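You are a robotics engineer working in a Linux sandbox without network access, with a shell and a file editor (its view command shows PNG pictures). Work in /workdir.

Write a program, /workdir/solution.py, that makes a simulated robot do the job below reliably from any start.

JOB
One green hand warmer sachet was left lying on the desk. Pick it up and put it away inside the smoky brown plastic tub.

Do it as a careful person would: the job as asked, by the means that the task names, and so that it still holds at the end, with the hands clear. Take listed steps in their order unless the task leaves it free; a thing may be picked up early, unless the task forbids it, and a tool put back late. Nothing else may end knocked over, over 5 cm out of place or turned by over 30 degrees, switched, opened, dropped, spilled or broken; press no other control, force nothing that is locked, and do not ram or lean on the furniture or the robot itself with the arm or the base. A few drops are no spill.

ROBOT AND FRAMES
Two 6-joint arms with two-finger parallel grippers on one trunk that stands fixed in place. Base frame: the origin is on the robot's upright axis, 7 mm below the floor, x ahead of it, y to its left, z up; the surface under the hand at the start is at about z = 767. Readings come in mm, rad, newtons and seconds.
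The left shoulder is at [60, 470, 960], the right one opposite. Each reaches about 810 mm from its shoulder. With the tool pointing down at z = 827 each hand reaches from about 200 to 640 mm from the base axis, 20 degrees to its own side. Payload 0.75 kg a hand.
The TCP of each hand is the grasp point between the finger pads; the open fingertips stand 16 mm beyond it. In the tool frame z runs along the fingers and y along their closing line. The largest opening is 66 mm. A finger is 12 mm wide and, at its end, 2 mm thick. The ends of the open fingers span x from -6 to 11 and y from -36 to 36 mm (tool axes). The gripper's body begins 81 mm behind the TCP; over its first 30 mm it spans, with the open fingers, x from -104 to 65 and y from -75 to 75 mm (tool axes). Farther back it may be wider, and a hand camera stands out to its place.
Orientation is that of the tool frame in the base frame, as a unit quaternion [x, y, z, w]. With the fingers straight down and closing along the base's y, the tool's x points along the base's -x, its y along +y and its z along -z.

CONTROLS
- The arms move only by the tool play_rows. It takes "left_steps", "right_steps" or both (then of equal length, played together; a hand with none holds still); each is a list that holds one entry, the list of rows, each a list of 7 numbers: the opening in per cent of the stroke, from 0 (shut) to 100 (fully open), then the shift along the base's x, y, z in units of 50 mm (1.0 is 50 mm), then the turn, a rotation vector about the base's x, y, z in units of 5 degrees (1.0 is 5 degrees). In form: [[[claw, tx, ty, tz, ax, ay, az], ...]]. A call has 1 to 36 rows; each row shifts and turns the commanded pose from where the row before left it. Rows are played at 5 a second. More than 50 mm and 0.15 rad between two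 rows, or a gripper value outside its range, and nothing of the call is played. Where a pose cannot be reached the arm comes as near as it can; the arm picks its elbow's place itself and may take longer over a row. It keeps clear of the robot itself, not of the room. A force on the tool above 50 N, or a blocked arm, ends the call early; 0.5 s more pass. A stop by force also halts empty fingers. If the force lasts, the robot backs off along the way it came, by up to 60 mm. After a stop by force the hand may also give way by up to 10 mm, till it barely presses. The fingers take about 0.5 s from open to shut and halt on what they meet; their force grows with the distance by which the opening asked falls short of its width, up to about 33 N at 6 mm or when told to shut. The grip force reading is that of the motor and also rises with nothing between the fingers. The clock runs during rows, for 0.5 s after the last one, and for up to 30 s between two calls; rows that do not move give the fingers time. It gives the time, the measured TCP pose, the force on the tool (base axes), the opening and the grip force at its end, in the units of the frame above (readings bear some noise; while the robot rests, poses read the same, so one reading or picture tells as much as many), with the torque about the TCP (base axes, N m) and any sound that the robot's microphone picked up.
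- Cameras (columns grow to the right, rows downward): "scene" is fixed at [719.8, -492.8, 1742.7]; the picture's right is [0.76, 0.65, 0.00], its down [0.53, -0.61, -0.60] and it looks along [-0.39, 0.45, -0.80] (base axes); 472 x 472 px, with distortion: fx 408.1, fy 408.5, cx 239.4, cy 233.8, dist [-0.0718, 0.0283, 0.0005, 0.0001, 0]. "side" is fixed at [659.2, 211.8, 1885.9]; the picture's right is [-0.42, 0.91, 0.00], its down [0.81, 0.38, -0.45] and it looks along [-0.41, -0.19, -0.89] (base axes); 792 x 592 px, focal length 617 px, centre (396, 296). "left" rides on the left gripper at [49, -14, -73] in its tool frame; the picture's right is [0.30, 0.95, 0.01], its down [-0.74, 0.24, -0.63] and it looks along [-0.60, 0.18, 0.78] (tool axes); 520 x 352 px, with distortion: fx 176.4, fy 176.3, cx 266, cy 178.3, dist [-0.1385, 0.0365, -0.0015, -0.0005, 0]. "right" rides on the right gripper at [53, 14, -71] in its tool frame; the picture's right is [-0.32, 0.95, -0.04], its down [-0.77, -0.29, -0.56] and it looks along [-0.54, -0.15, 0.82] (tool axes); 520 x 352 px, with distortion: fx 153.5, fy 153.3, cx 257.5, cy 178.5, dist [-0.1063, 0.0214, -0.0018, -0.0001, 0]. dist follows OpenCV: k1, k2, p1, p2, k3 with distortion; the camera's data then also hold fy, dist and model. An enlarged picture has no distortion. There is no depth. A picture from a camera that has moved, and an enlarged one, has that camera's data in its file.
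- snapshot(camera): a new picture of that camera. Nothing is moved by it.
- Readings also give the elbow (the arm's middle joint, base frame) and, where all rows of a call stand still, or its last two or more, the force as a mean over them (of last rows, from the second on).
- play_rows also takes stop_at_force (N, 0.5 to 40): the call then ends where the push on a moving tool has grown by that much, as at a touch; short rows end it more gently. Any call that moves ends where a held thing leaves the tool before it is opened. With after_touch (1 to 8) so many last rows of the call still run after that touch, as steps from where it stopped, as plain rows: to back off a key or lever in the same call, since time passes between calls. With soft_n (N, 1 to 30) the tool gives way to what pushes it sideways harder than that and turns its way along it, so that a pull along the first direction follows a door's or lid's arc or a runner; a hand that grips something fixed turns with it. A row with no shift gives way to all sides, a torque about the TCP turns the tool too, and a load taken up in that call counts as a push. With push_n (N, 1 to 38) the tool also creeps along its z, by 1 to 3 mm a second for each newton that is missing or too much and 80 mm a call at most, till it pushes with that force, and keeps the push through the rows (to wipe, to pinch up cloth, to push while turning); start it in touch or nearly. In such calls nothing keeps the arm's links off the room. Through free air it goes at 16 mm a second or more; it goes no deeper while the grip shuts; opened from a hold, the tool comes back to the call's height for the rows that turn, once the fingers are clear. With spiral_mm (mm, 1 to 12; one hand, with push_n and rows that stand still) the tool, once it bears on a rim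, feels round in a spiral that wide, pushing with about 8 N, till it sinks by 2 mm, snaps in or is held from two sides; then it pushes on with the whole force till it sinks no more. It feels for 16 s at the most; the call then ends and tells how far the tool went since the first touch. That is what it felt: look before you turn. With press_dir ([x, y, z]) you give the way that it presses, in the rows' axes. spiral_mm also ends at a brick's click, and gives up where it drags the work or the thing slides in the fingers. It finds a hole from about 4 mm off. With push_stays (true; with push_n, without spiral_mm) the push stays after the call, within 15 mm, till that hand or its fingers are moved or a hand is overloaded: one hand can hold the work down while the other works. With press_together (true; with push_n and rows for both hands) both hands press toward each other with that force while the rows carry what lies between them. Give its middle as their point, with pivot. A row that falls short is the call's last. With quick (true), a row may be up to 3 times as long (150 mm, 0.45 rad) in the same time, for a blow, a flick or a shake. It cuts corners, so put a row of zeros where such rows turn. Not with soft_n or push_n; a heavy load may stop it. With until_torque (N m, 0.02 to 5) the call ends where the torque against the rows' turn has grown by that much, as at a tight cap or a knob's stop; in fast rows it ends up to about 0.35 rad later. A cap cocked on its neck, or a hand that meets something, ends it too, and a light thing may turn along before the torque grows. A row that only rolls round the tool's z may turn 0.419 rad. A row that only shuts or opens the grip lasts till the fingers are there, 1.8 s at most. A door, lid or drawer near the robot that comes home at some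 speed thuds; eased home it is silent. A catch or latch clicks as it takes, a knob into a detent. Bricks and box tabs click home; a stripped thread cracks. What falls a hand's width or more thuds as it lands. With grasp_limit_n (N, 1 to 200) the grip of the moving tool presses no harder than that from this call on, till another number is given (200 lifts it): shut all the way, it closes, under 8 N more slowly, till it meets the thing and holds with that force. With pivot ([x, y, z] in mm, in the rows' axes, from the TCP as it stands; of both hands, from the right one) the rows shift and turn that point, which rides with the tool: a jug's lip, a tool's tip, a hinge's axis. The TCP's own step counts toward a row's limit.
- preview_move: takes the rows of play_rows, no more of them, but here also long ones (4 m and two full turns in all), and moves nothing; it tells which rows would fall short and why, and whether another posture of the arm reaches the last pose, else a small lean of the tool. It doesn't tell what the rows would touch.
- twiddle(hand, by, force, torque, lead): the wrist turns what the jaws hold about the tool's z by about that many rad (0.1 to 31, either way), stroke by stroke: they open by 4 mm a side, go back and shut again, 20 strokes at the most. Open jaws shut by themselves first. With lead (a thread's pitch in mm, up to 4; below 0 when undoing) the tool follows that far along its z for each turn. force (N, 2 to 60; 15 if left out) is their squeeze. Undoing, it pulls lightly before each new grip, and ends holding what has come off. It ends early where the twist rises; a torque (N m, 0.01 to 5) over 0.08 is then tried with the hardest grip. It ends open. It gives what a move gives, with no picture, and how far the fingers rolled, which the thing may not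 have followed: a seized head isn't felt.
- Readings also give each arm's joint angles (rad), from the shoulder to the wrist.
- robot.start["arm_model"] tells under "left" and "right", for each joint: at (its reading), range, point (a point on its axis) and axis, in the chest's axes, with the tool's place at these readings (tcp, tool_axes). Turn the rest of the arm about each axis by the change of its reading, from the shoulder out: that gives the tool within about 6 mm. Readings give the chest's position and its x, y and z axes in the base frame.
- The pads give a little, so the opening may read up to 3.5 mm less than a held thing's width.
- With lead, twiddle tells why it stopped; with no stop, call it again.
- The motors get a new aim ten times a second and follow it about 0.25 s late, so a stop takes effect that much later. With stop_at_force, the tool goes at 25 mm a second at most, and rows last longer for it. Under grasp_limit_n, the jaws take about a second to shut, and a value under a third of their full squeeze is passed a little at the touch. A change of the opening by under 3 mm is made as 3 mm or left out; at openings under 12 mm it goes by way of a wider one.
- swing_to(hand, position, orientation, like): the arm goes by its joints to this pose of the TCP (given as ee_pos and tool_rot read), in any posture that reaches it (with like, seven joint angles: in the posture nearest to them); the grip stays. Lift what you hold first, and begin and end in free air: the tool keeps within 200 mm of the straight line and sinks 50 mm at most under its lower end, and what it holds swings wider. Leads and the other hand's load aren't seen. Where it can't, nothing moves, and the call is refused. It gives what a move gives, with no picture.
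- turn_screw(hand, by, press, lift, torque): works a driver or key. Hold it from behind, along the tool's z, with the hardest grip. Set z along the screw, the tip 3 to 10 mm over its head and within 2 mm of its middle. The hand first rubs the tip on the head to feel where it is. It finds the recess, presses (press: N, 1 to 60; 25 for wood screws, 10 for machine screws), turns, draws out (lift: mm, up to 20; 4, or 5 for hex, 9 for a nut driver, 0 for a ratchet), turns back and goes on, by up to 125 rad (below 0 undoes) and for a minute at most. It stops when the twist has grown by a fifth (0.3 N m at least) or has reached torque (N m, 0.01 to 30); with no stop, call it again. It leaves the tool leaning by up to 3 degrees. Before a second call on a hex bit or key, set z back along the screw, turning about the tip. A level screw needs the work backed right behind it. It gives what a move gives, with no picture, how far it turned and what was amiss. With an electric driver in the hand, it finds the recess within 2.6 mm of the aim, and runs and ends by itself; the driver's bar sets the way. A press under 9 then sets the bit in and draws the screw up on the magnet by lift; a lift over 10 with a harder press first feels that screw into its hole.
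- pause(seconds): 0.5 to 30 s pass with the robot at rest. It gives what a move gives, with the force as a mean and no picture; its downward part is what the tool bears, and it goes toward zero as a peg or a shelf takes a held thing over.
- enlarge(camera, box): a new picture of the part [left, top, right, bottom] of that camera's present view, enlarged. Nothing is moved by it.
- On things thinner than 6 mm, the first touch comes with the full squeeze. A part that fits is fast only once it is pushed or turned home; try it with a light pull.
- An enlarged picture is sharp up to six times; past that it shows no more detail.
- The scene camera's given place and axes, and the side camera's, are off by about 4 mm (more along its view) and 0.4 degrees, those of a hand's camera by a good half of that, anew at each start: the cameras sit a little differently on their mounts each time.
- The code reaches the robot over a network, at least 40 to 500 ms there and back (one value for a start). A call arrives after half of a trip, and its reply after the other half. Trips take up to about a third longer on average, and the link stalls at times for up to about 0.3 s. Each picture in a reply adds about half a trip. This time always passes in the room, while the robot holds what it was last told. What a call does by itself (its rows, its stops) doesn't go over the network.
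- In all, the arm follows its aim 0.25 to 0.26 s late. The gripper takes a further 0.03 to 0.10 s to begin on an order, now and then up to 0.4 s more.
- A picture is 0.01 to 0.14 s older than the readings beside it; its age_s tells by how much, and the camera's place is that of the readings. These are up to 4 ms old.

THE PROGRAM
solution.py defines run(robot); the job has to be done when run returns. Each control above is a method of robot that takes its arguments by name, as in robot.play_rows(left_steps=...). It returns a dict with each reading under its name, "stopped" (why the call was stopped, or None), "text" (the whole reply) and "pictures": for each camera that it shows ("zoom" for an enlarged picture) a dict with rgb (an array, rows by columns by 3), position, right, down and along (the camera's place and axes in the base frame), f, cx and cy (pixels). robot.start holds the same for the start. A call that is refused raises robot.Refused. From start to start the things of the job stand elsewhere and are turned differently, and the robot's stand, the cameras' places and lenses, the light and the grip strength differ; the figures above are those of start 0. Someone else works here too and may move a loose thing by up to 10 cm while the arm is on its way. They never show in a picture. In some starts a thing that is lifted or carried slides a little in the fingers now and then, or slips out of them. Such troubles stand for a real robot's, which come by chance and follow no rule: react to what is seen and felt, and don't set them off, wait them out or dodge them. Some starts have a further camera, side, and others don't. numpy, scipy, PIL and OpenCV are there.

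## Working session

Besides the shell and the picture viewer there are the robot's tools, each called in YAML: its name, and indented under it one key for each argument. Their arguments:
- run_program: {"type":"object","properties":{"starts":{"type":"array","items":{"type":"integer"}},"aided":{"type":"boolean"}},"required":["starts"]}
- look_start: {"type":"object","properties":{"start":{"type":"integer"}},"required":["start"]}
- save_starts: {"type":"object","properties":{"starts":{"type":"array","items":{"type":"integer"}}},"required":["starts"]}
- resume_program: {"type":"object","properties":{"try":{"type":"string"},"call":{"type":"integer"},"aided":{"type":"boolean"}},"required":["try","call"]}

Start 0 reads:
time_s: 0.0
left_ee_pos: [300.4, 470.3, 1158.1]
left_tool_rot: [0.001, 1.0, -0.001, -0.004]
left_force: [-0.5, 0.5, 0.6]
left_wrist_torque: [-0.03, 0.04, 0.01]
left_width: 66.0
left_gripper_force: 0.0
left_joint angles: [-0.002, -0.337, 0.0, 1.587, 0.002, 1.899, -0.003]
left_elbow: [17.1, 469.7, 1263.0]
right_ee_pos: [283.8, -307.7, 1176.0]
right_tool_rot: [-0.001, 1.0, -0.002, -0.004]
right_force: [0.7, -0.5, -0.4]
right_wrist_torque: [-0.01, -0.05, -0.01]
right_width: 66.0
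right_gripper_force: 0.1
right_joint angles: [0.627, -0.199, 0.0, 1.395, 0.002, 1.957, 0.625]
right_elbow: [58.8, -469.9, 1266.0]
chest position: [-0.0, 0.1, 960.1]
chest axes: [[1.0, -0.0001, 0.0], [0.0001, 1.0, 0.0], [0.0, 0.0, 1.0]]
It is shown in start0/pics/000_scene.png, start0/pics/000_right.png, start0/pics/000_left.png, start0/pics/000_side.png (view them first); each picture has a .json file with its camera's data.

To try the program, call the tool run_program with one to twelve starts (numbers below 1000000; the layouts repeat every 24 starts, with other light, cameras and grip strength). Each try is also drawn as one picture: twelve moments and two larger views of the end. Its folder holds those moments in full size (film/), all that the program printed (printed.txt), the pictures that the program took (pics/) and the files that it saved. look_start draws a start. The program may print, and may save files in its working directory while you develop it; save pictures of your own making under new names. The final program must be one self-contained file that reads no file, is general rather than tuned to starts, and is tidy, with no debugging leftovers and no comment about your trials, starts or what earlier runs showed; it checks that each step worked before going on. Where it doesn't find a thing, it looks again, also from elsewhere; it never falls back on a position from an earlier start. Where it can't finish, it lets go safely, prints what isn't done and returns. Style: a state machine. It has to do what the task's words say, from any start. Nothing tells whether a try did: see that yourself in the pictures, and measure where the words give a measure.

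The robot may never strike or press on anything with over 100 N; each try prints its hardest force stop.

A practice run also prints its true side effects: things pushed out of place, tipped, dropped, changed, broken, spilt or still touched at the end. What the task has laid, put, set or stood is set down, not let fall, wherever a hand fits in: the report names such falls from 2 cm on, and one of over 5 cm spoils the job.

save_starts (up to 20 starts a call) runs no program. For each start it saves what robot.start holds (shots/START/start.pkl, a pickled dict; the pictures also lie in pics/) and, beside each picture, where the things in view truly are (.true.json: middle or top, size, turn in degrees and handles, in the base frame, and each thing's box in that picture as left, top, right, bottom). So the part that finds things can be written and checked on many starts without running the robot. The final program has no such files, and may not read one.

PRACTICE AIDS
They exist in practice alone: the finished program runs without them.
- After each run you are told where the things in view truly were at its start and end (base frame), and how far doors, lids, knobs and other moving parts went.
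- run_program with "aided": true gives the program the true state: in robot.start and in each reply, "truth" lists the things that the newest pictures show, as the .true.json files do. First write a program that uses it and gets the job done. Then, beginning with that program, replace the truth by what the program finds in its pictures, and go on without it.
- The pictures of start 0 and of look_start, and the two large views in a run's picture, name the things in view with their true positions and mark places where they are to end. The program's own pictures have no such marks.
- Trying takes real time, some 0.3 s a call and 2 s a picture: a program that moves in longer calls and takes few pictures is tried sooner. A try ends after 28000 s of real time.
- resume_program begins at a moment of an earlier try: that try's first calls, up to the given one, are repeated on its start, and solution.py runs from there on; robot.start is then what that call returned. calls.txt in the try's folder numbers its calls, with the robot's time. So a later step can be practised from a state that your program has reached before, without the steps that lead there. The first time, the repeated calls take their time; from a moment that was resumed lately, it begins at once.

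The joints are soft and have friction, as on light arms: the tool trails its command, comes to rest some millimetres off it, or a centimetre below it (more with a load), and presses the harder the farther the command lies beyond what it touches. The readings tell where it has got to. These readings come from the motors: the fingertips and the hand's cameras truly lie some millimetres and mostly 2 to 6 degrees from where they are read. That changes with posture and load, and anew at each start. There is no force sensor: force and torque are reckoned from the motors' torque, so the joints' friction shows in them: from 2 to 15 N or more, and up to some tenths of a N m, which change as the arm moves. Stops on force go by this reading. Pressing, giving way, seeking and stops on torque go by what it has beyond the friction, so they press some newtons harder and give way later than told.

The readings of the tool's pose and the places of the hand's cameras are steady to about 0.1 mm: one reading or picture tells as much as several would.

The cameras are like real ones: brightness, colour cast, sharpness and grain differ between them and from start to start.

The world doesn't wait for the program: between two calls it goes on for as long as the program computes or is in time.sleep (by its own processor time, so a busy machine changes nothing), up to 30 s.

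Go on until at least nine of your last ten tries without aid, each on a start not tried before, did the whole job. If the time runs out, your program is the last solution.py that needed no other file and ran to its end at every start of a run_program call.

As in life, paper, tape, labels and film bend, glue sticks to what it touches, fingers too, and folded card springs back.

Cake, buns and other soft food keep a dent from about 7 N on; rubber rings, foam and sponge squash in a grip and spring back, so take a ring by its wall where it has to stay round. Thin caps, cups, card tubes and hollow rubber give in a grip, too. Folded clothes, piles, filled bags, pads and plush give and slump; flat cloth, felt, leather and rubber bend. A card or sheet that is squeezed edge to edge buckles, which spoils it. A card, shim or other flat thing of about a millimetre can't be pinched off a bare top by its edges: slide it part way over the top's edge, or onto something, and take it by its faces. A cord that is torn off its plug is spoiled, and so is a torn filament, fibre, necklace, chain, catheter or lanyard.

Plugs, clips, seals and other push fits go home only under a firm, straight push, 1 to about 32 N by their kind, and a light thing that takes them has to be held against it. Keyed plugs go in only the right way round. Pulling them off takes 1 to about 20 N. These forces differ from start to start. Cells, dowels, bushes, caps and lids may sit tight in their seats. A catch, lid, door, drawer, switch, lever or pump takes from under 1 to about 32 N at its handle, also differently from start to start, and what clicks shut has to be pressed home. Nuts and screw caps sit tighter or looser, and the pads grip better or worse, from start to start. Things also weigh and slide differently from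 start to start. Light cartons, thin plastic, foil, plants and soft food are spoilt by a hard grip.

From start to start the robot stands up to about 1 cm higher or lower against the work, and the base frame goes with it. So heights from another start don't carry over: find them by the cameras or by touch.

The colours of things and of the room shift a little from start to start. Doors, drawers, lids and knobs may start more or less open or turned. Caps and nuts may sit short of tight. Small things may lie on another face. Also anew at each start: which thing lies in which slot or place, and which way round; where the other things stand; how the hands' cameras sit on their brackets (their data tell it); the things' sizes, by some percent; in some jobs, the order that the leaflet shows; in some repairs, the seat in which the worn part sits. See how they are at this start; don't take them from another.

```bash
cd /workdir; ls -laR . | head -50; cat start0/pics/*.json; nproc; python3 -c "import cv2, scipy, numpy; print(cv2.__version__, scipy.__version__, numpy.__version__)"; pip list 2>/dev/null
```

```text
.:
total 16
drwxr-xr-x  4 agent agent 4096 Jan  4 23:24 .
drwxr-xr-x 22 root  root  4096 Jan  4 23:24 ..
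drwxr-xr-x  2 agent agent 4096 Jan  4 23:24 pics
drwxr-xr-x  3 agent agent 4096 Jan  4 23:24 start0

./pics:
total 8
drwxr-xr-x 2 agent agent 4096 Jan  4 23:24 .
drwxr-xr-x 4 agent agent 4096 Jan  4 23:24 ..

./start0:
total 12
drwxr-xr-x 3 agent agent 4096 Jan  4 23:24 .
drwxr-xr-x 4 agent agent 4096 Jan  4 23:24 ..
drwxr-xr-x 2 agent agent 4096 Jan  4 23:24 pics

./start0/pics:
total 1388
drwxr-xr-x 2 agent agent   4096 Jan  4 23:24 .
drwxr-xr-x 3 agent agent   4096 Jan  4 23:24 ..
-rw-r--r-- 1 agent agent    277 Jan  1  1970 000_left.json
-rw-r--r-- 1 agent agent 223898 Jan  1  1970 000_left.png
-rw-r--r-- 1 agent agent    278 Jan  1  1970 000_right.json
-rw-r--r-- 1 agent agent 240855 Jan  1  1970 000_right.png
-rw-r--r-- 1 agent agent    270 Jan  1  1970 000_scene.json
-rw-r--r-- 1 agent agent 324268 Jan  1  1970 000_scene.png
-rw-r--r-- 1 agent agent    196 Jan  1  1970 000_side.json
-rw-r--r-- 1 agent agent 599688 Jan  1  1970 000_side.png
{"position": [251.4, 457.6, 1231.0], "right": [-0.2975, 0.9547, -0.0096], "down": [0.7467, 0.2389, 0.6209], "along": [0.5951, 0.1775, -0.7838], "f": 176.4, "cx": 266.0, "cy": 178.3, "fy": 176.3, "dist": [-0.1385, 0.0365, -0.0015, -0.0005, 0], "model": "radial", "age_s": 0.129}{"position": [230.5, -293.3, 1246.8], "right": [0.3204, 0.9467, 0.0331], "down": [0.7801, -0.2836, 0.5577], "along": [0.5374, -0.1528, -0.8293], "f": 153.5, "cx": 257.5, "cy": 178.5, "fy": 153.3, "dist": [-0.1063, 0.0214, -0.0018, -0.0001, 0], "model": "radial", "age_s": 0.109}{"position": [719.8, -492.8, 1742.7], "right": [0.7557, 0.6549, 0.0], "down": [0.5261, -0.6071, -0.5955], "along": [-0.39, 0.45, -0.8033], "f": 408.1, "cx": 239.4, "cy": 233.8, "fy": 408.5, "dist": [-0.0718, 0.0283, 0.0005, 0.0001, 0], "model": "radial", "age_s": 0.135}{"position": [659.2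, 211.8, 1885.9], "right": [-0.4215, 0.9068, 0.0], "down": [0.8106, 0.3767, -0.4483], "along": [-0.4065, -0.1889, -0.8939], "f": 617.0, "cx": 396.0, "cy": 296.0, "age_s": 0.129}2
4.12.0 1.16.1 2.3.5
```

View /workdir/start0/pics/000_scene.png

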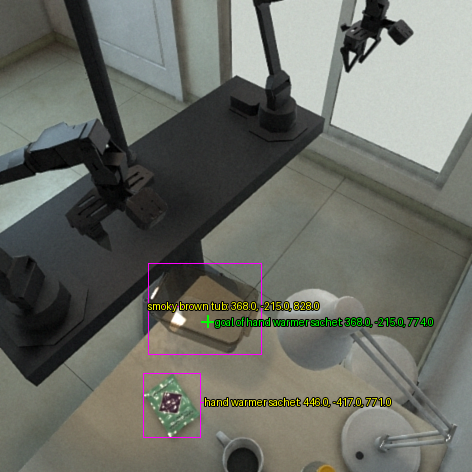

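View /workdir/start0/pics/000_right.png

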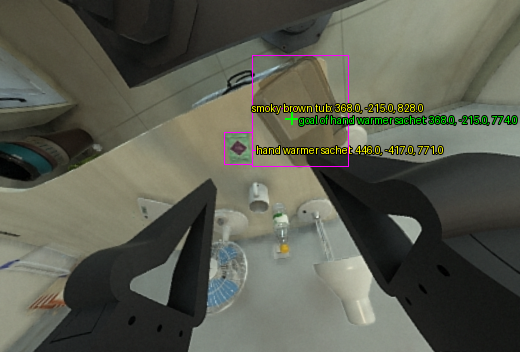

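View /workdir/start0/pics/000_left.png

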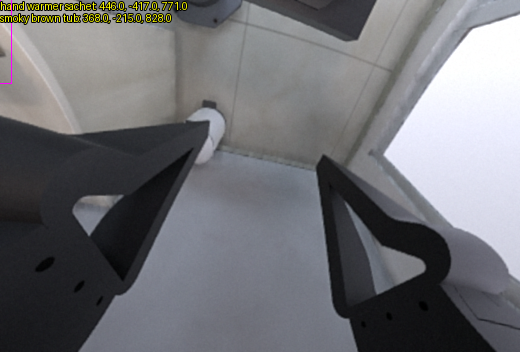

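View /workdir/start0/pics/000_side.png

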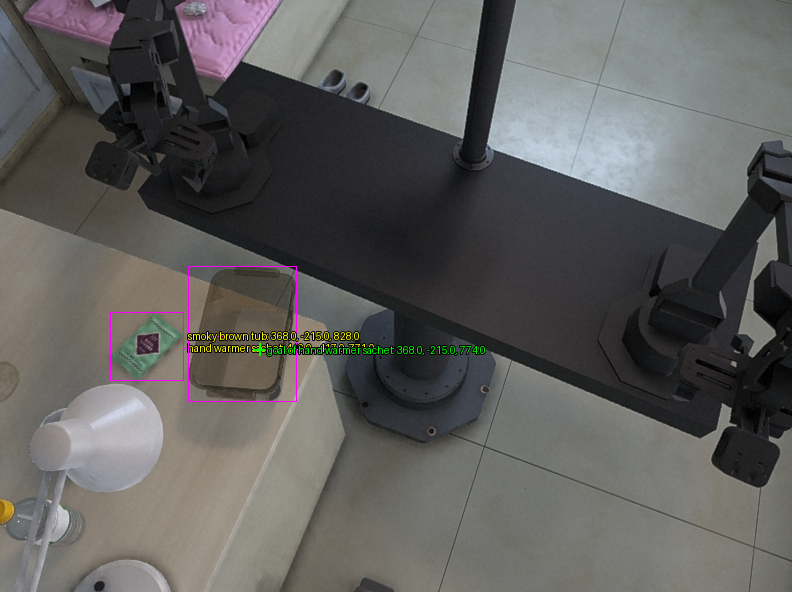

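save_starts:
  starts: [0,1,2,3,4,5,6,7,8,9,10,11,12,13,14,15,16,17,18,19]

```text
shots/0: start.pkl, pics/000_scene.true.json, pics/000_right.true.json, pics/000_left.true.json, pics/000_side.true.json
shots/1: start.pkl, pics/000_scene.true.json, pics/000_right.true.json, pics/000_left.true.json, pics/000_side.true.json
shots/2: start.pkl, pics/000_scene.true.json, pics/000_right.true.json, pics/000_left.true.json, pics/000_side.true.json
shots/3: start.pkl, pics/000_scene.true.json, pics/000_right.true.json, pics/000_left.true.json, pics/000_side.true.json
shots/4: start.pkl, pics/000_scene.true.json, pics/000_right.true.json, pics/000_left.true.json, pics/000_side.true.json
shots/5: start.pkl, pics/000_scene.true.json, pics/000_right.true.json, pics/000_left.true.json, pics/000_side.true.json
shots/6: start.pkl, pics/000_scene.true.json, pics/000_right.true.json, pics/000_left.true.json, pics/000_side.true.json
shots/7: start.pkl, pics/000_scene.true.json, pics/000_right.true.json, pics/000_left.true.json, pics/000_side.true.json
shots/8: start.pkl, pics/000_scene.true.json, pics/000_right.true.json, pics/000_left.true.json, pics/000_side.true.json
shots/9: start.pkl, pics/000_scene.true.json, pics/000_right.true.json, pics/000_left.true.json, pics/000_side.true.json
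shots/10: start.pkl, pics/000_scene.true.json, pics/000_right.true.json, pics/000_left.true.json, pics/000_side.true.json
shots/11: start.pkl, pics/000_scene.true.json, pics/000_right.true.json, pics/000_left.true.json, pics/000_side.true.json
shots/12: start.pkl, pics/000_scene.true.json, pics/000_right.true.json, pics/000_left.true.json, pics/000_side.true.json
shots/13: start.pkl, pics/000_scene.true.json, pics/000_right.true.json, pics/000_left.true.json, pics/000_side.true.json
shots/14: start.pkl, pics/000_scene.true.json, pics/000_right.true.json, pics/000_left.true.json, pics/000_side.true.json
shots/15: start.pkl, pics/000_scene.true.json, pics/000_right.true.json, pics/000_left.true.json, pics/000_side.true.json
shots/16: start.pkl, pics/000_scene.true.json, pics/000_right.true.json, pics/000_left.true.json, pics/000_side.true.json
shots/17: start.pkl, pics/000_scene.true.json, pics/000_right.true.json, pics/000_left.true.json, pics/000_side.true.json
shots/18: start.pkl, pics/000_scene.true.json, pics/000_right.true.json, pics/000_left.true.json, pics/000_side.true.json
shots/19: start.pkl, pics/000_scene.true.json, pics/000_right.true.json, pics/000_left.true.json, pics/000_side.true.json
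```

```bash
cd /workdir; ls shots/0 shots/0/pics; cat shots/0/pics/000_scene.true.json; echo; python3 -c "
import pickle
d=pickle.load(open('shots/0/start.pkl','rb'))
for k,v in d.items():
    if k=='pictures':
        for c,p in v.items(): print(c,{a:(b if a!='rgb' else b.shape) for a,b in p.items()})
    else: print(k,repr(v))
"
python3 - <<'E'
import json,pickle
for s in range(20):
    d=pickle.load(open(f'/workdir/shots/{s}/start.pkl','rb'))
    print(s,list(d['pictures']),d['right_ee_pos'],d['left_ee_pos'],d['pictures']['scene']['position'],d['pictures']['scene']['rgb'].shape, d['pictures'].get('side',{}).get('position'))
    print('   ',open(f'/workdir/shots/{s}/pics/000_scene.true.json').read().replace('\n',''))
E
```

```text
shots/0:
pics
start.pkl

shots/0/pics:
000_left.json
000_left.png
000_left.true.json
000_right.json
000_right.png
000_right.true.json
000_scene.json
000_scene.png
000_scene.true.json
000_side.json
000_side.png
000_side.true.json
{"time_s": 0.0, "things": [{"name": "hand warmer sachet", "centre": [446.0, -417.0, 771.0], "size": [82.0, 118.0, 7.0], "yaw": 78.0, "tilt": 0, "foot_top_z": [767.0, 774.0], "box": [143, 373, 200, 437]}, {"name": "smoky brown tub", "centre": [368.0, -215.0, 828.0], "size": [254.0, 150.0, 122.0], "yaw": -160.0, "tilt": 0, "foot_top_z": [767.0, 889.0], "box": [148, 263, 261, 354]}]}
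stopped None
text 'time_s: 0.0\nleft_ee_pos: [300.4, 470.3, 1158.1]\nleft_tool_rot: [0.001, 1.0, -0.001, -0.004]\nleft_force: [-0.5, 0.5, 0.6]\nleft_wrist_torque: [-0.03, 0.04, 0.01]\nleft_width: 66.0\nleft_gripper_force: 0.0\nleft_joint angles: [-0.002, -0.337, 0.0, 1.587, 0.002, 1.899, -0.003]\nleft_elbow: [17.1, 469.7, 1263.0]\nright_ee_pos: [283.8, -307.7, 1176.0]\nright_tool_rot: [-0.001, 1.0, -0.002, -0.004]\nright_force: [0.7, -0.5, -0.4]\nright_wrist_torque: [-0.01, -0.05, -0.01]\nright_width: 66.0\nright_gripper_force: 0.1\nright_joint angles: [0.627, -0.199, 0.0, 1.395, 0.002, 1.957, 0.625]\nright_elbow: [58.8, -469.9, 1266.0]\nchest position: [-0.0, 0.1, 960.1]\nchest axes: [[1.0, -0.0001, 0.0], [0.0001, 1.0, 0.0], [0.0, 0.0, 1.0]]'
time_s 0.0
left_ee_pos [300.4, 470.3, 1158.1]
left_tool_rot [0.001, 1.0, -0.001, -0.004]
left_force [-0.5, 0.5, 0.6]
left_wrist_torque [-0.03, 0.04, 0.01]
left_width 66.0
left_gripper_force 0.0
left_joint angles [-0.002, -0.337, 0.0, 1.587, 0.002, 1.899, -0.003]
left_elbow [17.1, 469.7, 1263.0]
right_ee_pos [283.8, -307.7, 1176.0]
right_tool_rot [-0.001, 1.0, -0.002, -0.004]
right_force [0.7, -0.5, -0.4]
right_wrist_torque [-0.01, -0.05, -0.01]
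right_width 66.0
right_gripper_force 0.1
right_joint angles [0.627, -0.199, 0.0, 1.395, 0.002, 1.957, 0.625]
right_elbow [58.8, -469.9, 1266.0]
chest position [-0.0, 0.1, 960.1]
chest axes [[1.0, -0.0001, 0.0], [0.0001, 1.0, 0.0], [0.0, 0.0, 1.0]]
scene {'position': array([ 719.8, -492.8, 1742.7]), 'right': array([0.7557, 0.6549, 0.    ]), 'down': array([ 0.5261, -0.6071, -0.5955]), 'along': array([-0.39  ,  0.45  , -0.8033]), 'f': 408.1, 'cx': 239.4, 'cy': 233.8, 'fy': 408.5, 'dist': array([-0.0718,  0.0283,  0.0005,  0.0001,  0.    ]), 'model': 'radial', 'age_s': 0.135, 'rgb': (472, 472, 3)}
right {'position': array([ 230.5, -293.3, 1246.8]), 'right': array([0.3204, 0.9467, 0.0331]), 'down': array([ 0.7801, -0.2836,  0.5577]), 'along': array([ 0.5374, -0.1528, -0.8293]), 'f': 153.5, 'cx': 257.5, 'cy': 178.5, 'fy': 153.3, 'dist': array([-1.063e-01,  2.140e-02, -1.800e-03, -1.000e-04,  0.000e+00]), 'model': 'radial', 'age_s': 0.109, 'rgb': (352, 520, 3)}
left {'position': array([ 251.4,  457.6, 1231. ]), 'right': array([-0.2975,  0.9547, -0.0096]), 'down': array([0.7467, 0.2389, 0.6209]), 'along': array([ 0.5951,  0.1775, -0.7838]), 'f': 176.4, 'cx': 266.0, 'cy': 178.3, 'fy': 176.3, 'dist': array([-0.1385,  0.0365, -0.0015, -0.0005,  0.    ]), 'model': 'radial', 'age_s': 0.129, 'rgb': (352, 520, 3)}
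side {'position': array([ 659.2,  211.8, 1885.9]), 'right': array([-0.4215,  0.9068,  0.    ]), 'down': array([ 0.8106,  0.3767, -0.4483]), 'along': array([-0.4065, -0.1889, -0.8939]), 'f': 617.0, 'cx': 396.0, 'cy': 296.0, 'age_s': 0.129, 'rgb': (592, 792, 3)}
arm_model {'left': {'at': [-0.00244, -0.33667, 0.0, 1.58563, 0.00105, 1.89962, -0.00384], 'range': [[-3.05433, 3.05433], [-1.81514, 1.22173], [0.0, 0.0], [0.03491, 3.10669], [-3.05433, 3.05433], [-1.8326, 2.19911], [-3.05433, 3.05433]], 'point': [[60.0, 470.0, -48.1], [60.0, 470.0, 0.0], [60.0, 470.0, 0.0], [17.1, 469.9, 302.8], [206.8, 470.4, 366.1], [301.7, 470.6, 397.7], [301.0, 470.5, 293.0]], 'axis': [[0.0, 0.0, -1.0], [-0.0025, 1.0, 0.0], [0.0, 0.0, 0.0], [-0.0025, 1.0, 0.0], [-0.9487, -0.0023, -0.3163], [-0.0021, 1.0, -0.001], [0.007, 0.001, 1.0]], 'slides': [False, False, False, False, False, False, False], 'tcp': [300.4, 470.4, 198.0], 'tool_axes': [[-1.0, 0.0008, 0.0062], [0.0008, 1.0, -0.001], [-0.0062, -0.001, -1.0]]}, 'right': {'at': [0.62605, -0.19809, 0.0, 1.39434, 0.00244, 1.95564, 0.62448], 'range': [[-3.05433, 3.05433], [-1.81514, 1.22173], [0.0, 0.0], [0.03491, 3.10669], [-3.05433, 3.05433], [-1.8326, 2.19911], [-3.05433, 3.05433]], 'point': [[60.0, -470.0, -48.0], [60.0, -470.0, 0.0], [60.0, -470.0, 0.0], [59.5, -470.4, 305.9], [210.3, -361.3, 379.0], [285.7, -306.8, 415.6], [284.7, -307.2, 310.8]], 'axis': [[0.0, 0.0, 1.0], [-0.586, 0.8103, 0.0], [0.0, 0.0, 0.0], [-0.586, 0.8103, 0.0], [0.7541, 0.5454, 0.3658], [-0.5868, 0.8098, 0.0023], [-0.0098, -0.0042, -0.9999]], 'slides': [False, False, False, False, False, False, False], 'tcp': [283.8, -307.6, 215.9], 'tool_axes': [[-1.0, -0.0017, 0.009], [-0.0017, 1.0, -0.0042], [-0.009, -0.0042, -1.0]]}}
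0 ['scene', 'right', 'left', 'side'] [283.8, -307.7, 1176.0] [300.4, 470.3, 1158.1] [ 719.8 -492.8 1742.7] (472, 472, 3) [ 659.2  211.8 1885.9]
    {"time_s": 0.0, "things": [{"name": "hand warmer sachet", "centre": [446.0, -417.0, 771.0], "size": [82.0, 118.0, 7.0], "yaw": 78.0, "tilt": 0, "foot_top_z": [767.0, 774.0], "box": [143, 373, 200, 437]}, {"name": "smoky brown tub", "centre": [368.0, -215.0, 828.0], "size": [254.0, 150.0, 122.0], "yaw": -160.0, "tilt": 0, "foot_top_z": [767.0, 889.0], "box": [148, 263, 261, 354]}]}
1 ['scene', 'right', 'left', 'side'] [324.7, -721.5, 1058.2] [271.6, 103.6, 1070.8] [1009.9 -394.2 1723.8] (472, 472, 3) [ 220.9 -177.6 1950.5]
    {"time_s": 0.0, "things": [{"name": "hand warmer sachet", "centre": [606.0, -99.0, 767.0], "size": [82.0, 118.0, 7.0], "yaw": 31.0, "tilt": 0, "foot_top_z": [763.0, 770.0], "box": [285, 303, 329, 346]}, {"name": "smoky brown tub", "centre": [495.0, 87.0, 824.0], "size": [254.0, 150.0, 122.0], "yaw": 33.0, "tilt": 0, "foot_top_z": [763.0, 885.0], "box": [316, 231, 401, 310]}]}
2 ['scene', 'right', 'left', 'side'] [305.7, -178.8, 1090.4] [271.5, 104.3, 1062.5] [ 738.   389.8 1635.9] (472, 472, 3) [ 533.3 -156.5 1802.6]
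    {"time_s": 0.0, "things": [{"name": "hand warmer sachet", "centre": [637.0, -190.0, 758.0], "size": [82.0, 118.0, 7.0], "yaw": -11.0, "tilt": 0, "foot_top_z": [755.0, 762.0], "box": [87, 266, 139, 321]}, {"name": "smoky brown tub", "centre": [397.0, 112.0, 816.0], "size": [254.0, 150.0, 122.0], "yaw": -138.0, "tilt": 0, "foot_top_z": [755.0, 877.0], "box": [245, 243, 329, 367]}]}
3 ['scene', 'right', 'left', 'side'] [299.7, -190.6, 1132.0] [273.3, 98.7, 1065.5] [ 777.3 -421.  1469.9] (472, 472, 3) [ 566.5  111.5 1701.1]
    {"time_s": 0.0, "things": [{"name": "hand warmer sachet", "centre": [488.0, -124.0, 761.0], "size": [82.0, 118.0, 7.0], "yaw": 141.0, "tilt": 0, "foot_top_z": [758.0, 765.0], "box": [234, 364, 305, 407]}, {"name": "smoky brown tub", "centre": [353.0, 34.0, 819.0], "size": [254.0, 150.0, 122.0], "yaw": 139.0, "tilt": 0, "foot_top_z": [758.0, 880.0], "box": [242, 215, 332, 333]}]}
4 ['scene', 'right', 'left', 'side'] [366.7, -330.4, 1066.0] [288.6, 35.7, 1063.2] [ 811.4 -572.9 1498. ] (472, 472, 3) [ 451.8  -90.5 1770.1]
    {"time_s": 0.0, "things": [{"name": "hand warmer sachet", "centre": [603.0, -202.0, 760.0], "size": [82.0, 118.0, 7.0], "yaw": 97.0, "tilt": 0, "foot_top_z": [757.0, 764.0], "box": [259, 335, 336, 403]}, {"name": "smoky brown tub", "centre": [432.0, -48.0, 818.0], "size": [254.0, 150.0, 122.0], "yaw": -36.0, "tilt": 0, "foot_top_z": [757.0, 879.0], "box": [240, 198, 337, 310]}]}
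5 ['scene', 'right', 'left', 'side'] [353.9, -224.1, 1076.0] [288.1, 36.0, 1076.1] [ 712.1 -480.8 1614.1] (472, 472, 3) [ 127.5  -59.5 1716.9]
    {"time_s": 0.0, "things": [{"name": "hand warmer sachet", "centre": [615.0, -165.0, 772.0], "size": [82.0, 118.0, 7.0], "yaw": -166.0, "tilt": 0, "foot_top_z": [769.0, 776.0], "box": [269, 329, 328, 399]}, {"name": "smoky brown tub", "centre": [418.0, -29.0, 830.0], "size": [254.0, 150.0, 122.0], "yaw": -134.0, "tilt": 0, "foot_top_z": [769.0, 891.0], "box": [196, 198, 325, 291]}]}
6 ['scene', 'right', 'left', 'side'] [424.6, -389.6, 1075.2] [284.7, 58.8, 1099.2] [ 960.4 -123.2 1593.4] (472, 472, 3) [ 171.8 -146.7 1732.5]
    {"time_s": 0.0, "things": [{"name": "hand warmer sachet", "centre": [580.0, -242.0, 771.0], "size": [82.0, 118.0, 7.0], "yaw": 160.0, "tilt": 0, "foot_top_z": [767.0, 774.0], "box": [124, 340, 210, 408]}, {"name": "smoky brown tub", "centre": [467.0, -32.0, 828.0], "size": [254.0, 150.0, 122.0], "yaw": 36.0, "tilt": 0, "foot_top_z": [767.0, 889.0], "box": [228, 219, 382, 373]}]}
7 ['scene', 'right', 'left', 'side'] [322.2, -147.8, 1067.0] [265.5, 117.7, 1066.7] [ 875.1 -402.9 1405. ] (472, 472, 3) [ 294.3  -32.2 2105.2]
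    {"time_s": 0.0, "things": [{"name": "hand warmer sachet", "centre": [542.0, -62.0, 762.0], "size": [82.0, 118.0, 7.0], "yaw": -27.0, "tilt": 0, "foot_top_z": [759.0, 766.0], "box": [240, 350, 323, 403]}, {"name": "smoky brown tub", "centre": [351.0, 49.0, 820.0], "size": [254.0, 150.0, 122.0], "yaw": 135.0, "tilt": 0, "foot_top_z": [759.0, 881.0], "box": [209, 198, 305, 320]}]}
8 ['scene', 'right', 'left', 'side'] [313.3, -165.5, 1060.9] [320.9, 149.9, 1061.2] [ 896.  -263.3 1507.4] (472, 472, 3) [ 256.5  189.8 1680.2]
    {"time_s": 0.0, "things": [{"name": "hand warmer sachet", "centre": [569.0, -98.0, 757.0], "size": [82.0, 118.0, 7.0], "yaw": 134.0, "tilt": 0, "foot_top_z": [754.0, 761.0], "box": [188, 360, 269, 424]}, {"name": "smoky brown tub", "centre": [445.0, 32.0, 815.0], "size": [254.0, 150.0, 122.0], "yaw": 29.0, "tilt": 0, "foot_top_z": [754.0, 876.0], "box": [190, 224, 337, 351]}]}
9 ['scene', 'right', 'left', 'side'] [285.6, -54.7, 1089.6] [319.9, 153.2, 1065.6] [ 975.7  -34.2 1536.8] (472, 472, 3) [ 294.8   76.4 1755.6]
    {"time_s": 0.0, "things": [{"name": "hand warmer sachet", "centre": [579.0, -36.0, 761.0], "size": [82.0, 118.0, 7.0], "yaw": -98.0, "tilt": 0, "foot_top_z": [758.0, 765.0], "box": [166, 376, 217, 443]}, {"name": "smoky brown tub", "centre": [401.0, 149.0, 819.0], "size": [254.0, 150.0, 122.0], "yaw": -141.0, "tilt": 0, "foot_top_z": [758.0, 880.0], "box": [202, 227, 340, 349]}]}
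10 ['scene', 'right', 'left', 'side'] [314.2, -163.5, 1062.8] [280.1, 76.9, 1062.4] [ 704.1  391.3 1593.6] (472, 472, 3) [ 487.1 -170.4 1737.7]
    {"time_s": 0.0, "things": [{"name": "hand warmer sachet", "centre": [520.0, -122.0, 758.0], "size": [82.0, 118.0, 7.0], "yaw": -169.0, "tilt": 0, "foot_top_z": [755.0, 762.0], "box": [63, 270, 152, 343]}, {"name": "smoky brown tub", "centre": [446.0, 72.0, 816.0], "size": [254.0, 150.0, 122.0], "yaw": -139.0, "tilt": 0, "foot_top_z": [755.0, 877.0], "box": [153, 247, 285, 410]}]}
11 ['scene', 'right', 'left', 'side'] [263.5, -121.5, 1072.3] [269.2, 109.4, 1072.2] [ 889.  -112.1 1536.8] (472, 472, 3) [ 194.6   20.4 1719.6]
    {"time_s": 0.0, "things": [{"name": "hand warmer sachet", "centre": [496.0, -67.0, 767.0], "size": [82.0, 118.0, 7.0], "yaw": -53.0, "tilt": 0, "foot_top_z": [764.0, 771.0], "box": [145, 362, 230, 436]}, {"name": "smoky brown tub", "centre": [415.0, 89.0, 825.0], "size": [254.0, 150.0, 122.0], "yaw": 32.0, "tilt": 0, "foot_top_z": [764.0, 886.0], "box": [186, 243, 340, 382]}]}
12 ['scene', 'right', 'left', 'side'] [297.5, -346.8, 1157.7] [395.2, 470.7, 1035.2] [ 451.9  639.5 1707.3] (472, 472, 3) [ 385.9 -250.1 1991.1]
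    {"time_s": 0.0, "things": [{"name": "hand warmer sachet", "centre": [401.0, -529.0, 759.0], "size": [82.0, 118.0, 7.0], "yaw": 140.0, "tilt": 0, "foot_top_z": [756.0, 763.0], "box": [142, 214, 195, 250]}, {"name": "smoky brown tub", "centre": [337.0, -221.0, 817.0], "size": [254.0, 150.0, 122.0], "yaw": 23.0, "tilt": 0, "foot_top_z": [756.0, 878.0], "box": [148, 240, 278, 353]}, {"name": "lid", "centre": [688.0, -363.0, 966.0], "size": [32.0, 32.0, 13.0], "yaw": -87.0, "tilt": 0, "foot_top_z": [959.0, 972.0], "box": [20, 216, 36, 230]}, {"name": "mug", "centre": [532.0, -391.0, 803.0], "size": [116.0, 78.0, 95.0], "yaw": -159.0, "tilt": 0, "foot_top_z": [756.0, 851.0], "handles": [[482.0, -409.0, 811.0]], "box": [87, 238, 140, 292]}]}
13 ['scene', 'right', 'left', 'side'] [307.3, -177.3, 1059.8] [282.8, 64.3, 1058.9] [ 785.1 -471.8 1545.2] (472, 472, 3) [ 659.6 -225.7 2085.1]
    {"time_s": 0.0, "things": [{"name": "hand warmer sachet", "centre": [551.0, -186.0, 755.0], "size": [82.0, 118.0, 7.0], "yaw": -103.0, "tilt": 0, "foot_top_z": [752.0, 759.0], "box": [235, 342, 304, 412]}, {"name": "smoky brown tub", "centre": [386.0, 12.0, 813.0], "size": [254.0, 150.0, 122.0], "yaw": 136.0, "tilt": 0, "foot_top_z": [752.0, 874.0], "box": [243, 197, 323, 305]}]}
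14 ['scene', 'right', 'left', 'side'] [298.4, -191.2, 1111.6] [279.7, 77.6, 1071.1] [ 680.2 -501.2 1578.3] (472, 472, 3) [ 834.3   20.6 2047.9]
    {"time_s": 0.0, "things": [{"name": "hand warmer sachet", "centre": [610.0, -140.0, 767.0], "size": [82.0, 118.0, 7.0], "yaw": -171.0, "tilt": 0, "foot_top_z": [764.0, 771.0], "box": [272, 329, 334, 402]}, {"name": "smoky brown tub", "centre": [517.0, 51.0, 825.0], "size": [254.0, 150.0, 122.0], "yaw": -141.0, "tilt": 0, "foot_top_z": [764.0, 886.0], "box": [241, 196, 380, 296]}]}
15 ['scene', 'right', 'left', 'side'] [305.9, -178.1, 1077.2] [284.3, 58.3, 1075.9] [ 802.2 -344.5 1611.8] (472, 472, 3) [6.224e+02 1.500e+00 2.102e+03]
    {"time_s": 0.0, "things": [{"name": "hand warmer sachet", "centre": [559.0, -177.0, 773.0], "size": [82.0, 118.0, 7.0], "yaw": 160.0, "tilt": 0, "foot_top_z": [769.0, 776.0], "box": [206, 355, 278, 414]}, {"name": "smoky brown tub", "centre": [424.0, -4.0, 830.0], "size": [254.0, 150.0, 122.0], "yaw": 140.0, "tilt": 0, "foot_top_z": [769.0, 891.0], "box": [229, 206, 315, 327]}]}
16 ['scene', 'right', 'left', 'side'] [329.0, -132.0, 1057.8] [272.3, 101.5, 1058.3] [ 819.1 -564.9 1439.3] (472, 472, 3) [ 783.7 -131.4 2069.4]
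    {"time_s": 0.0, "things": [{"name": "hand warmer sachet", "centre": [648.0, -113.0, 754.0], "size": [82.0, 118.0, 7.0], "yaw": 29.0, "tilt": 0, "foot_top_z": [751.0, 758.0], "box": [284, 329, 336, 394]}, {"name": "smoky brown tub", "centre": [471.0, 46.0, 812.0], "size": [254.0, 150.0, 122.0], "yaw": 57.0, "tilt": 0, "foot_top_z": [751.0, 873.0], "box": [205, 187, 343, 294]}]}
17 ['scene', 'right', 'left', 'side'] [279.3, -79.3, 1062.1] [325.6, 140.1, 1062.7] [ 826.  -477.  1853.7] (472, 472, 3) [ 650.2  145.  1679.5]
    {"time_s": 0.0, "things": [{"name": "hand warmer sachet", "centre": [517.0, -37.0, 758.0], "size": [82.0, 118.0, 7.0], "yaw": -50.0, "tilt": 0, "foot_top_z": [755.0, 762.0], "box": [249, 342, 309, 381]}, {"name": "smoky brown tub", "centre": [384.0, 66.0, 816.0], "size": [254.0, 150.0, 122.0], "yaw": 40.0, "tilt": 0, "foot_top_z": [755.0, 877.0], "box": [200, 228, 329, 316]}, {"name": "lid", "centre": [756.0, 187.0, 965.0], "size": [32.0, 32.0, 13.0], "yaw": -119.0, "tilt": 0, "foot_top_z": [958.0, 971.0], "box": [461, 296, 482, 315]}]}
18 ['scene', 'right', 'left', 'side'] [311.9, -167.7, 1059.6] [272.8, 101.5, 1100.8] [ 661.4  367.  1600.8] (472, 472, 3) [ 390.2 -164.3 1725. ]
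    {"time_s": 0.0, "things": [{"name": "hand warmer sachet", "centre": [489.0, -120.0, 755.0], "size": [82.0, 118.0, 7.0], "yaw": -37.0, "tilt": 0, "foot_top_z": [752.0, 759.0], "box": [94, 251, 144, 316]}, {"name": "smoky brown tub", "centre": [406.0, 70.0, 813.0], "size": [254.0, 150.0, 122.0], "yaw": -121.0, "tilt": 0, "foot_top_z": [752.0, 874.0], "box": [168, 221, 301, 386]}]}
19 ['scene', 'right', 'left', 'side'] [305.1, -179.7, 1066.9] [285.2, 52.7, 1065.8] [ 809.1 -648.9 1391.5] (472, 472, 3) [ 713.8  212.7 2078.8]
    {"time_s": 0.0, "things": [{"name": "hand warmer sachet", "centre": [579.0, -206.0, 762.0], "size": [82.0, 118.0, 7.0], "yaw": -87.0, "tilt": 0, "foot_top_z": [759.0, 766.0], "box": [223, 337, 306, 400]}, {"name": "smoky brown tub", "centre": [443.0, 48.0, 820.0], "size": [254.0, 150.0, 122.0], "yaw": -139.0, "tilt": 0, "foot_top_z": [759.0, 881.0], "box": [210, 195, 337, 281]}]}
```

save_starts:
  starts: [20,21,22,23,24,25,26,27,28,29,30,31,32,33,34,35,36,37,38,39]

```text
shots/20: start.pkl, pics/000_scene.true.json, pics/000_right.true.json, pics/000_left.true.json, pics/000_side.true.json
shots/21: start.pkl, pics/000_scene.true.json, pics/000_right.true.json, pics/000_left.true.json, pics/000_side.true.json
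shots/22: start.pkl, pics/000_scene.true.json, pics/000_right.true.json, pics/000_left.true.json, pics/000_side.true.json
shots/23: start.pkl, pics/000_scene.true.json, pics/000_right.true.json, pics/000_left.true.json, pics/000_side.true.json
shots/24: start.pkl, pics/000_scene.true.json, pics/000_right.true.json, pics/000_left.true.json, pics/000_side.true.json
shots/25: start.pkl, pics/000_scene.true.json, pics/000_right.true.json, pics/000_left.true.json, pics/000_side.true.json
shots/26: start.pkl, pics/000_scene.true.json, pics/000_right.true.json, pics/000_left.true.json, pics/000_side.true.json
shots/27: start.pkl, pics/000_scene.true.json, pics/000_right.true.json, pics/000_left.true.json, pics/000_side.true.json
shots/28: start.pkl, pics/000_scene.true.json, pics/000_right.true.json, pics/000_left.true.json, pics/000_side.true.json
shots/29: start.pkl, pics/000_scene.true.json, pics/000_right.true.json, pics/000_left.true.json, pics/000_side.true.json
shots/30: start.pkl, pics/000_scene.true.json, pics/000_right.true.json, pics/000_left.true.json, pics/000_side.true.json
shots/31: start.pkl, pics/000_scene.true.json, pics/000_right.true.json, pics/000_left.true.json, pics/000_side.true.json
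shots/32: start.pkl, pics/000_scene.true.json, pics/000_right.true.json, pics/000_left.true.json, pics/000_side.true.json
shots/33: start.pkl, pics/000_scene.true.json, pics/000_right.true.json, pics/000_left.true.json, pics/000_side.true.json
shots/34: start.pkl, pics/000_scene.true.json, pics/000_right.true.json, pics/000_left.true.json, pics/000_side.true.json
shots/35: start.pkl, pics/000_scene.true.json, pics/000_right.true.json, pics/000_left.true.json, pics/000_side.true.json
shots/36: start.pkl, pics/000_scene.true.json, pics/000_right.true.json, pics/000_left.true.json, pics/000_side.true.json
shots/37: start.pkl, pics/000_scene.true.json, pics/000_right.true.json, pics/000_left.true.json, pics/000_side.true.json
shots/38: start.pkl, pics/000_scene.true.json, pics/000_right.true.json, pics/000_left.true.json, pics/000_side.true.json
shots/39: start.pkl, pics/000_scene.true.json, pics/000_right.true.json, pics/000_left.true.json, pics/000_side.true.json
```

```bash
cd /workdir; mkdir -p dev; cat > dev/mont.py <<'E'
import pickle,sys,numpy as np,cv2
def mont(ims,cols,labels=None):
    h=max(i.shape[0] for i in ims);w=max(i.shape[1] for i in ims)
    rows=(len(ims)+cols-1)//cols
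    M=np.zeros((rows*h,cols*w,3),np.uint8)
    for k,i in enumerate(ims):
        i=np.ascontiguousarray(i).copy()
        if labels: cv2.putText(i,str(labels[k]),(5,20),0,0.7,(255,255,0),2)
        M[k//cols*h:k//cols*h+i.shape[0],k%cols*w:k%cols*w+i.shape[1]]=i
    return M
def save(n,M): cv2.imwrite(n,M[...,::-1])
if __name__=='__main__':
    cam=sys.argv[1];a,b=int(sys.argv[2]),int(sys.argv[3])
    ims=[pickle.load(open(f'shots/{s}/start.pkl','rb'))['pictures'][cam]['rgb'] for s in range(a,b)]
    save(sys.argv[4],mont(ims,4,list(range(a,b))))
E
python3 dev/mont.py scene 0 12 dev/m1.png; python3 dev/mont.py scene 12 24 dev/m2.png; python3 dev/mont.py right 0 12 dev/m3.png;  python3 dev/mont.py right 12 24 dev/m4.png
```

```text
(no output)
```

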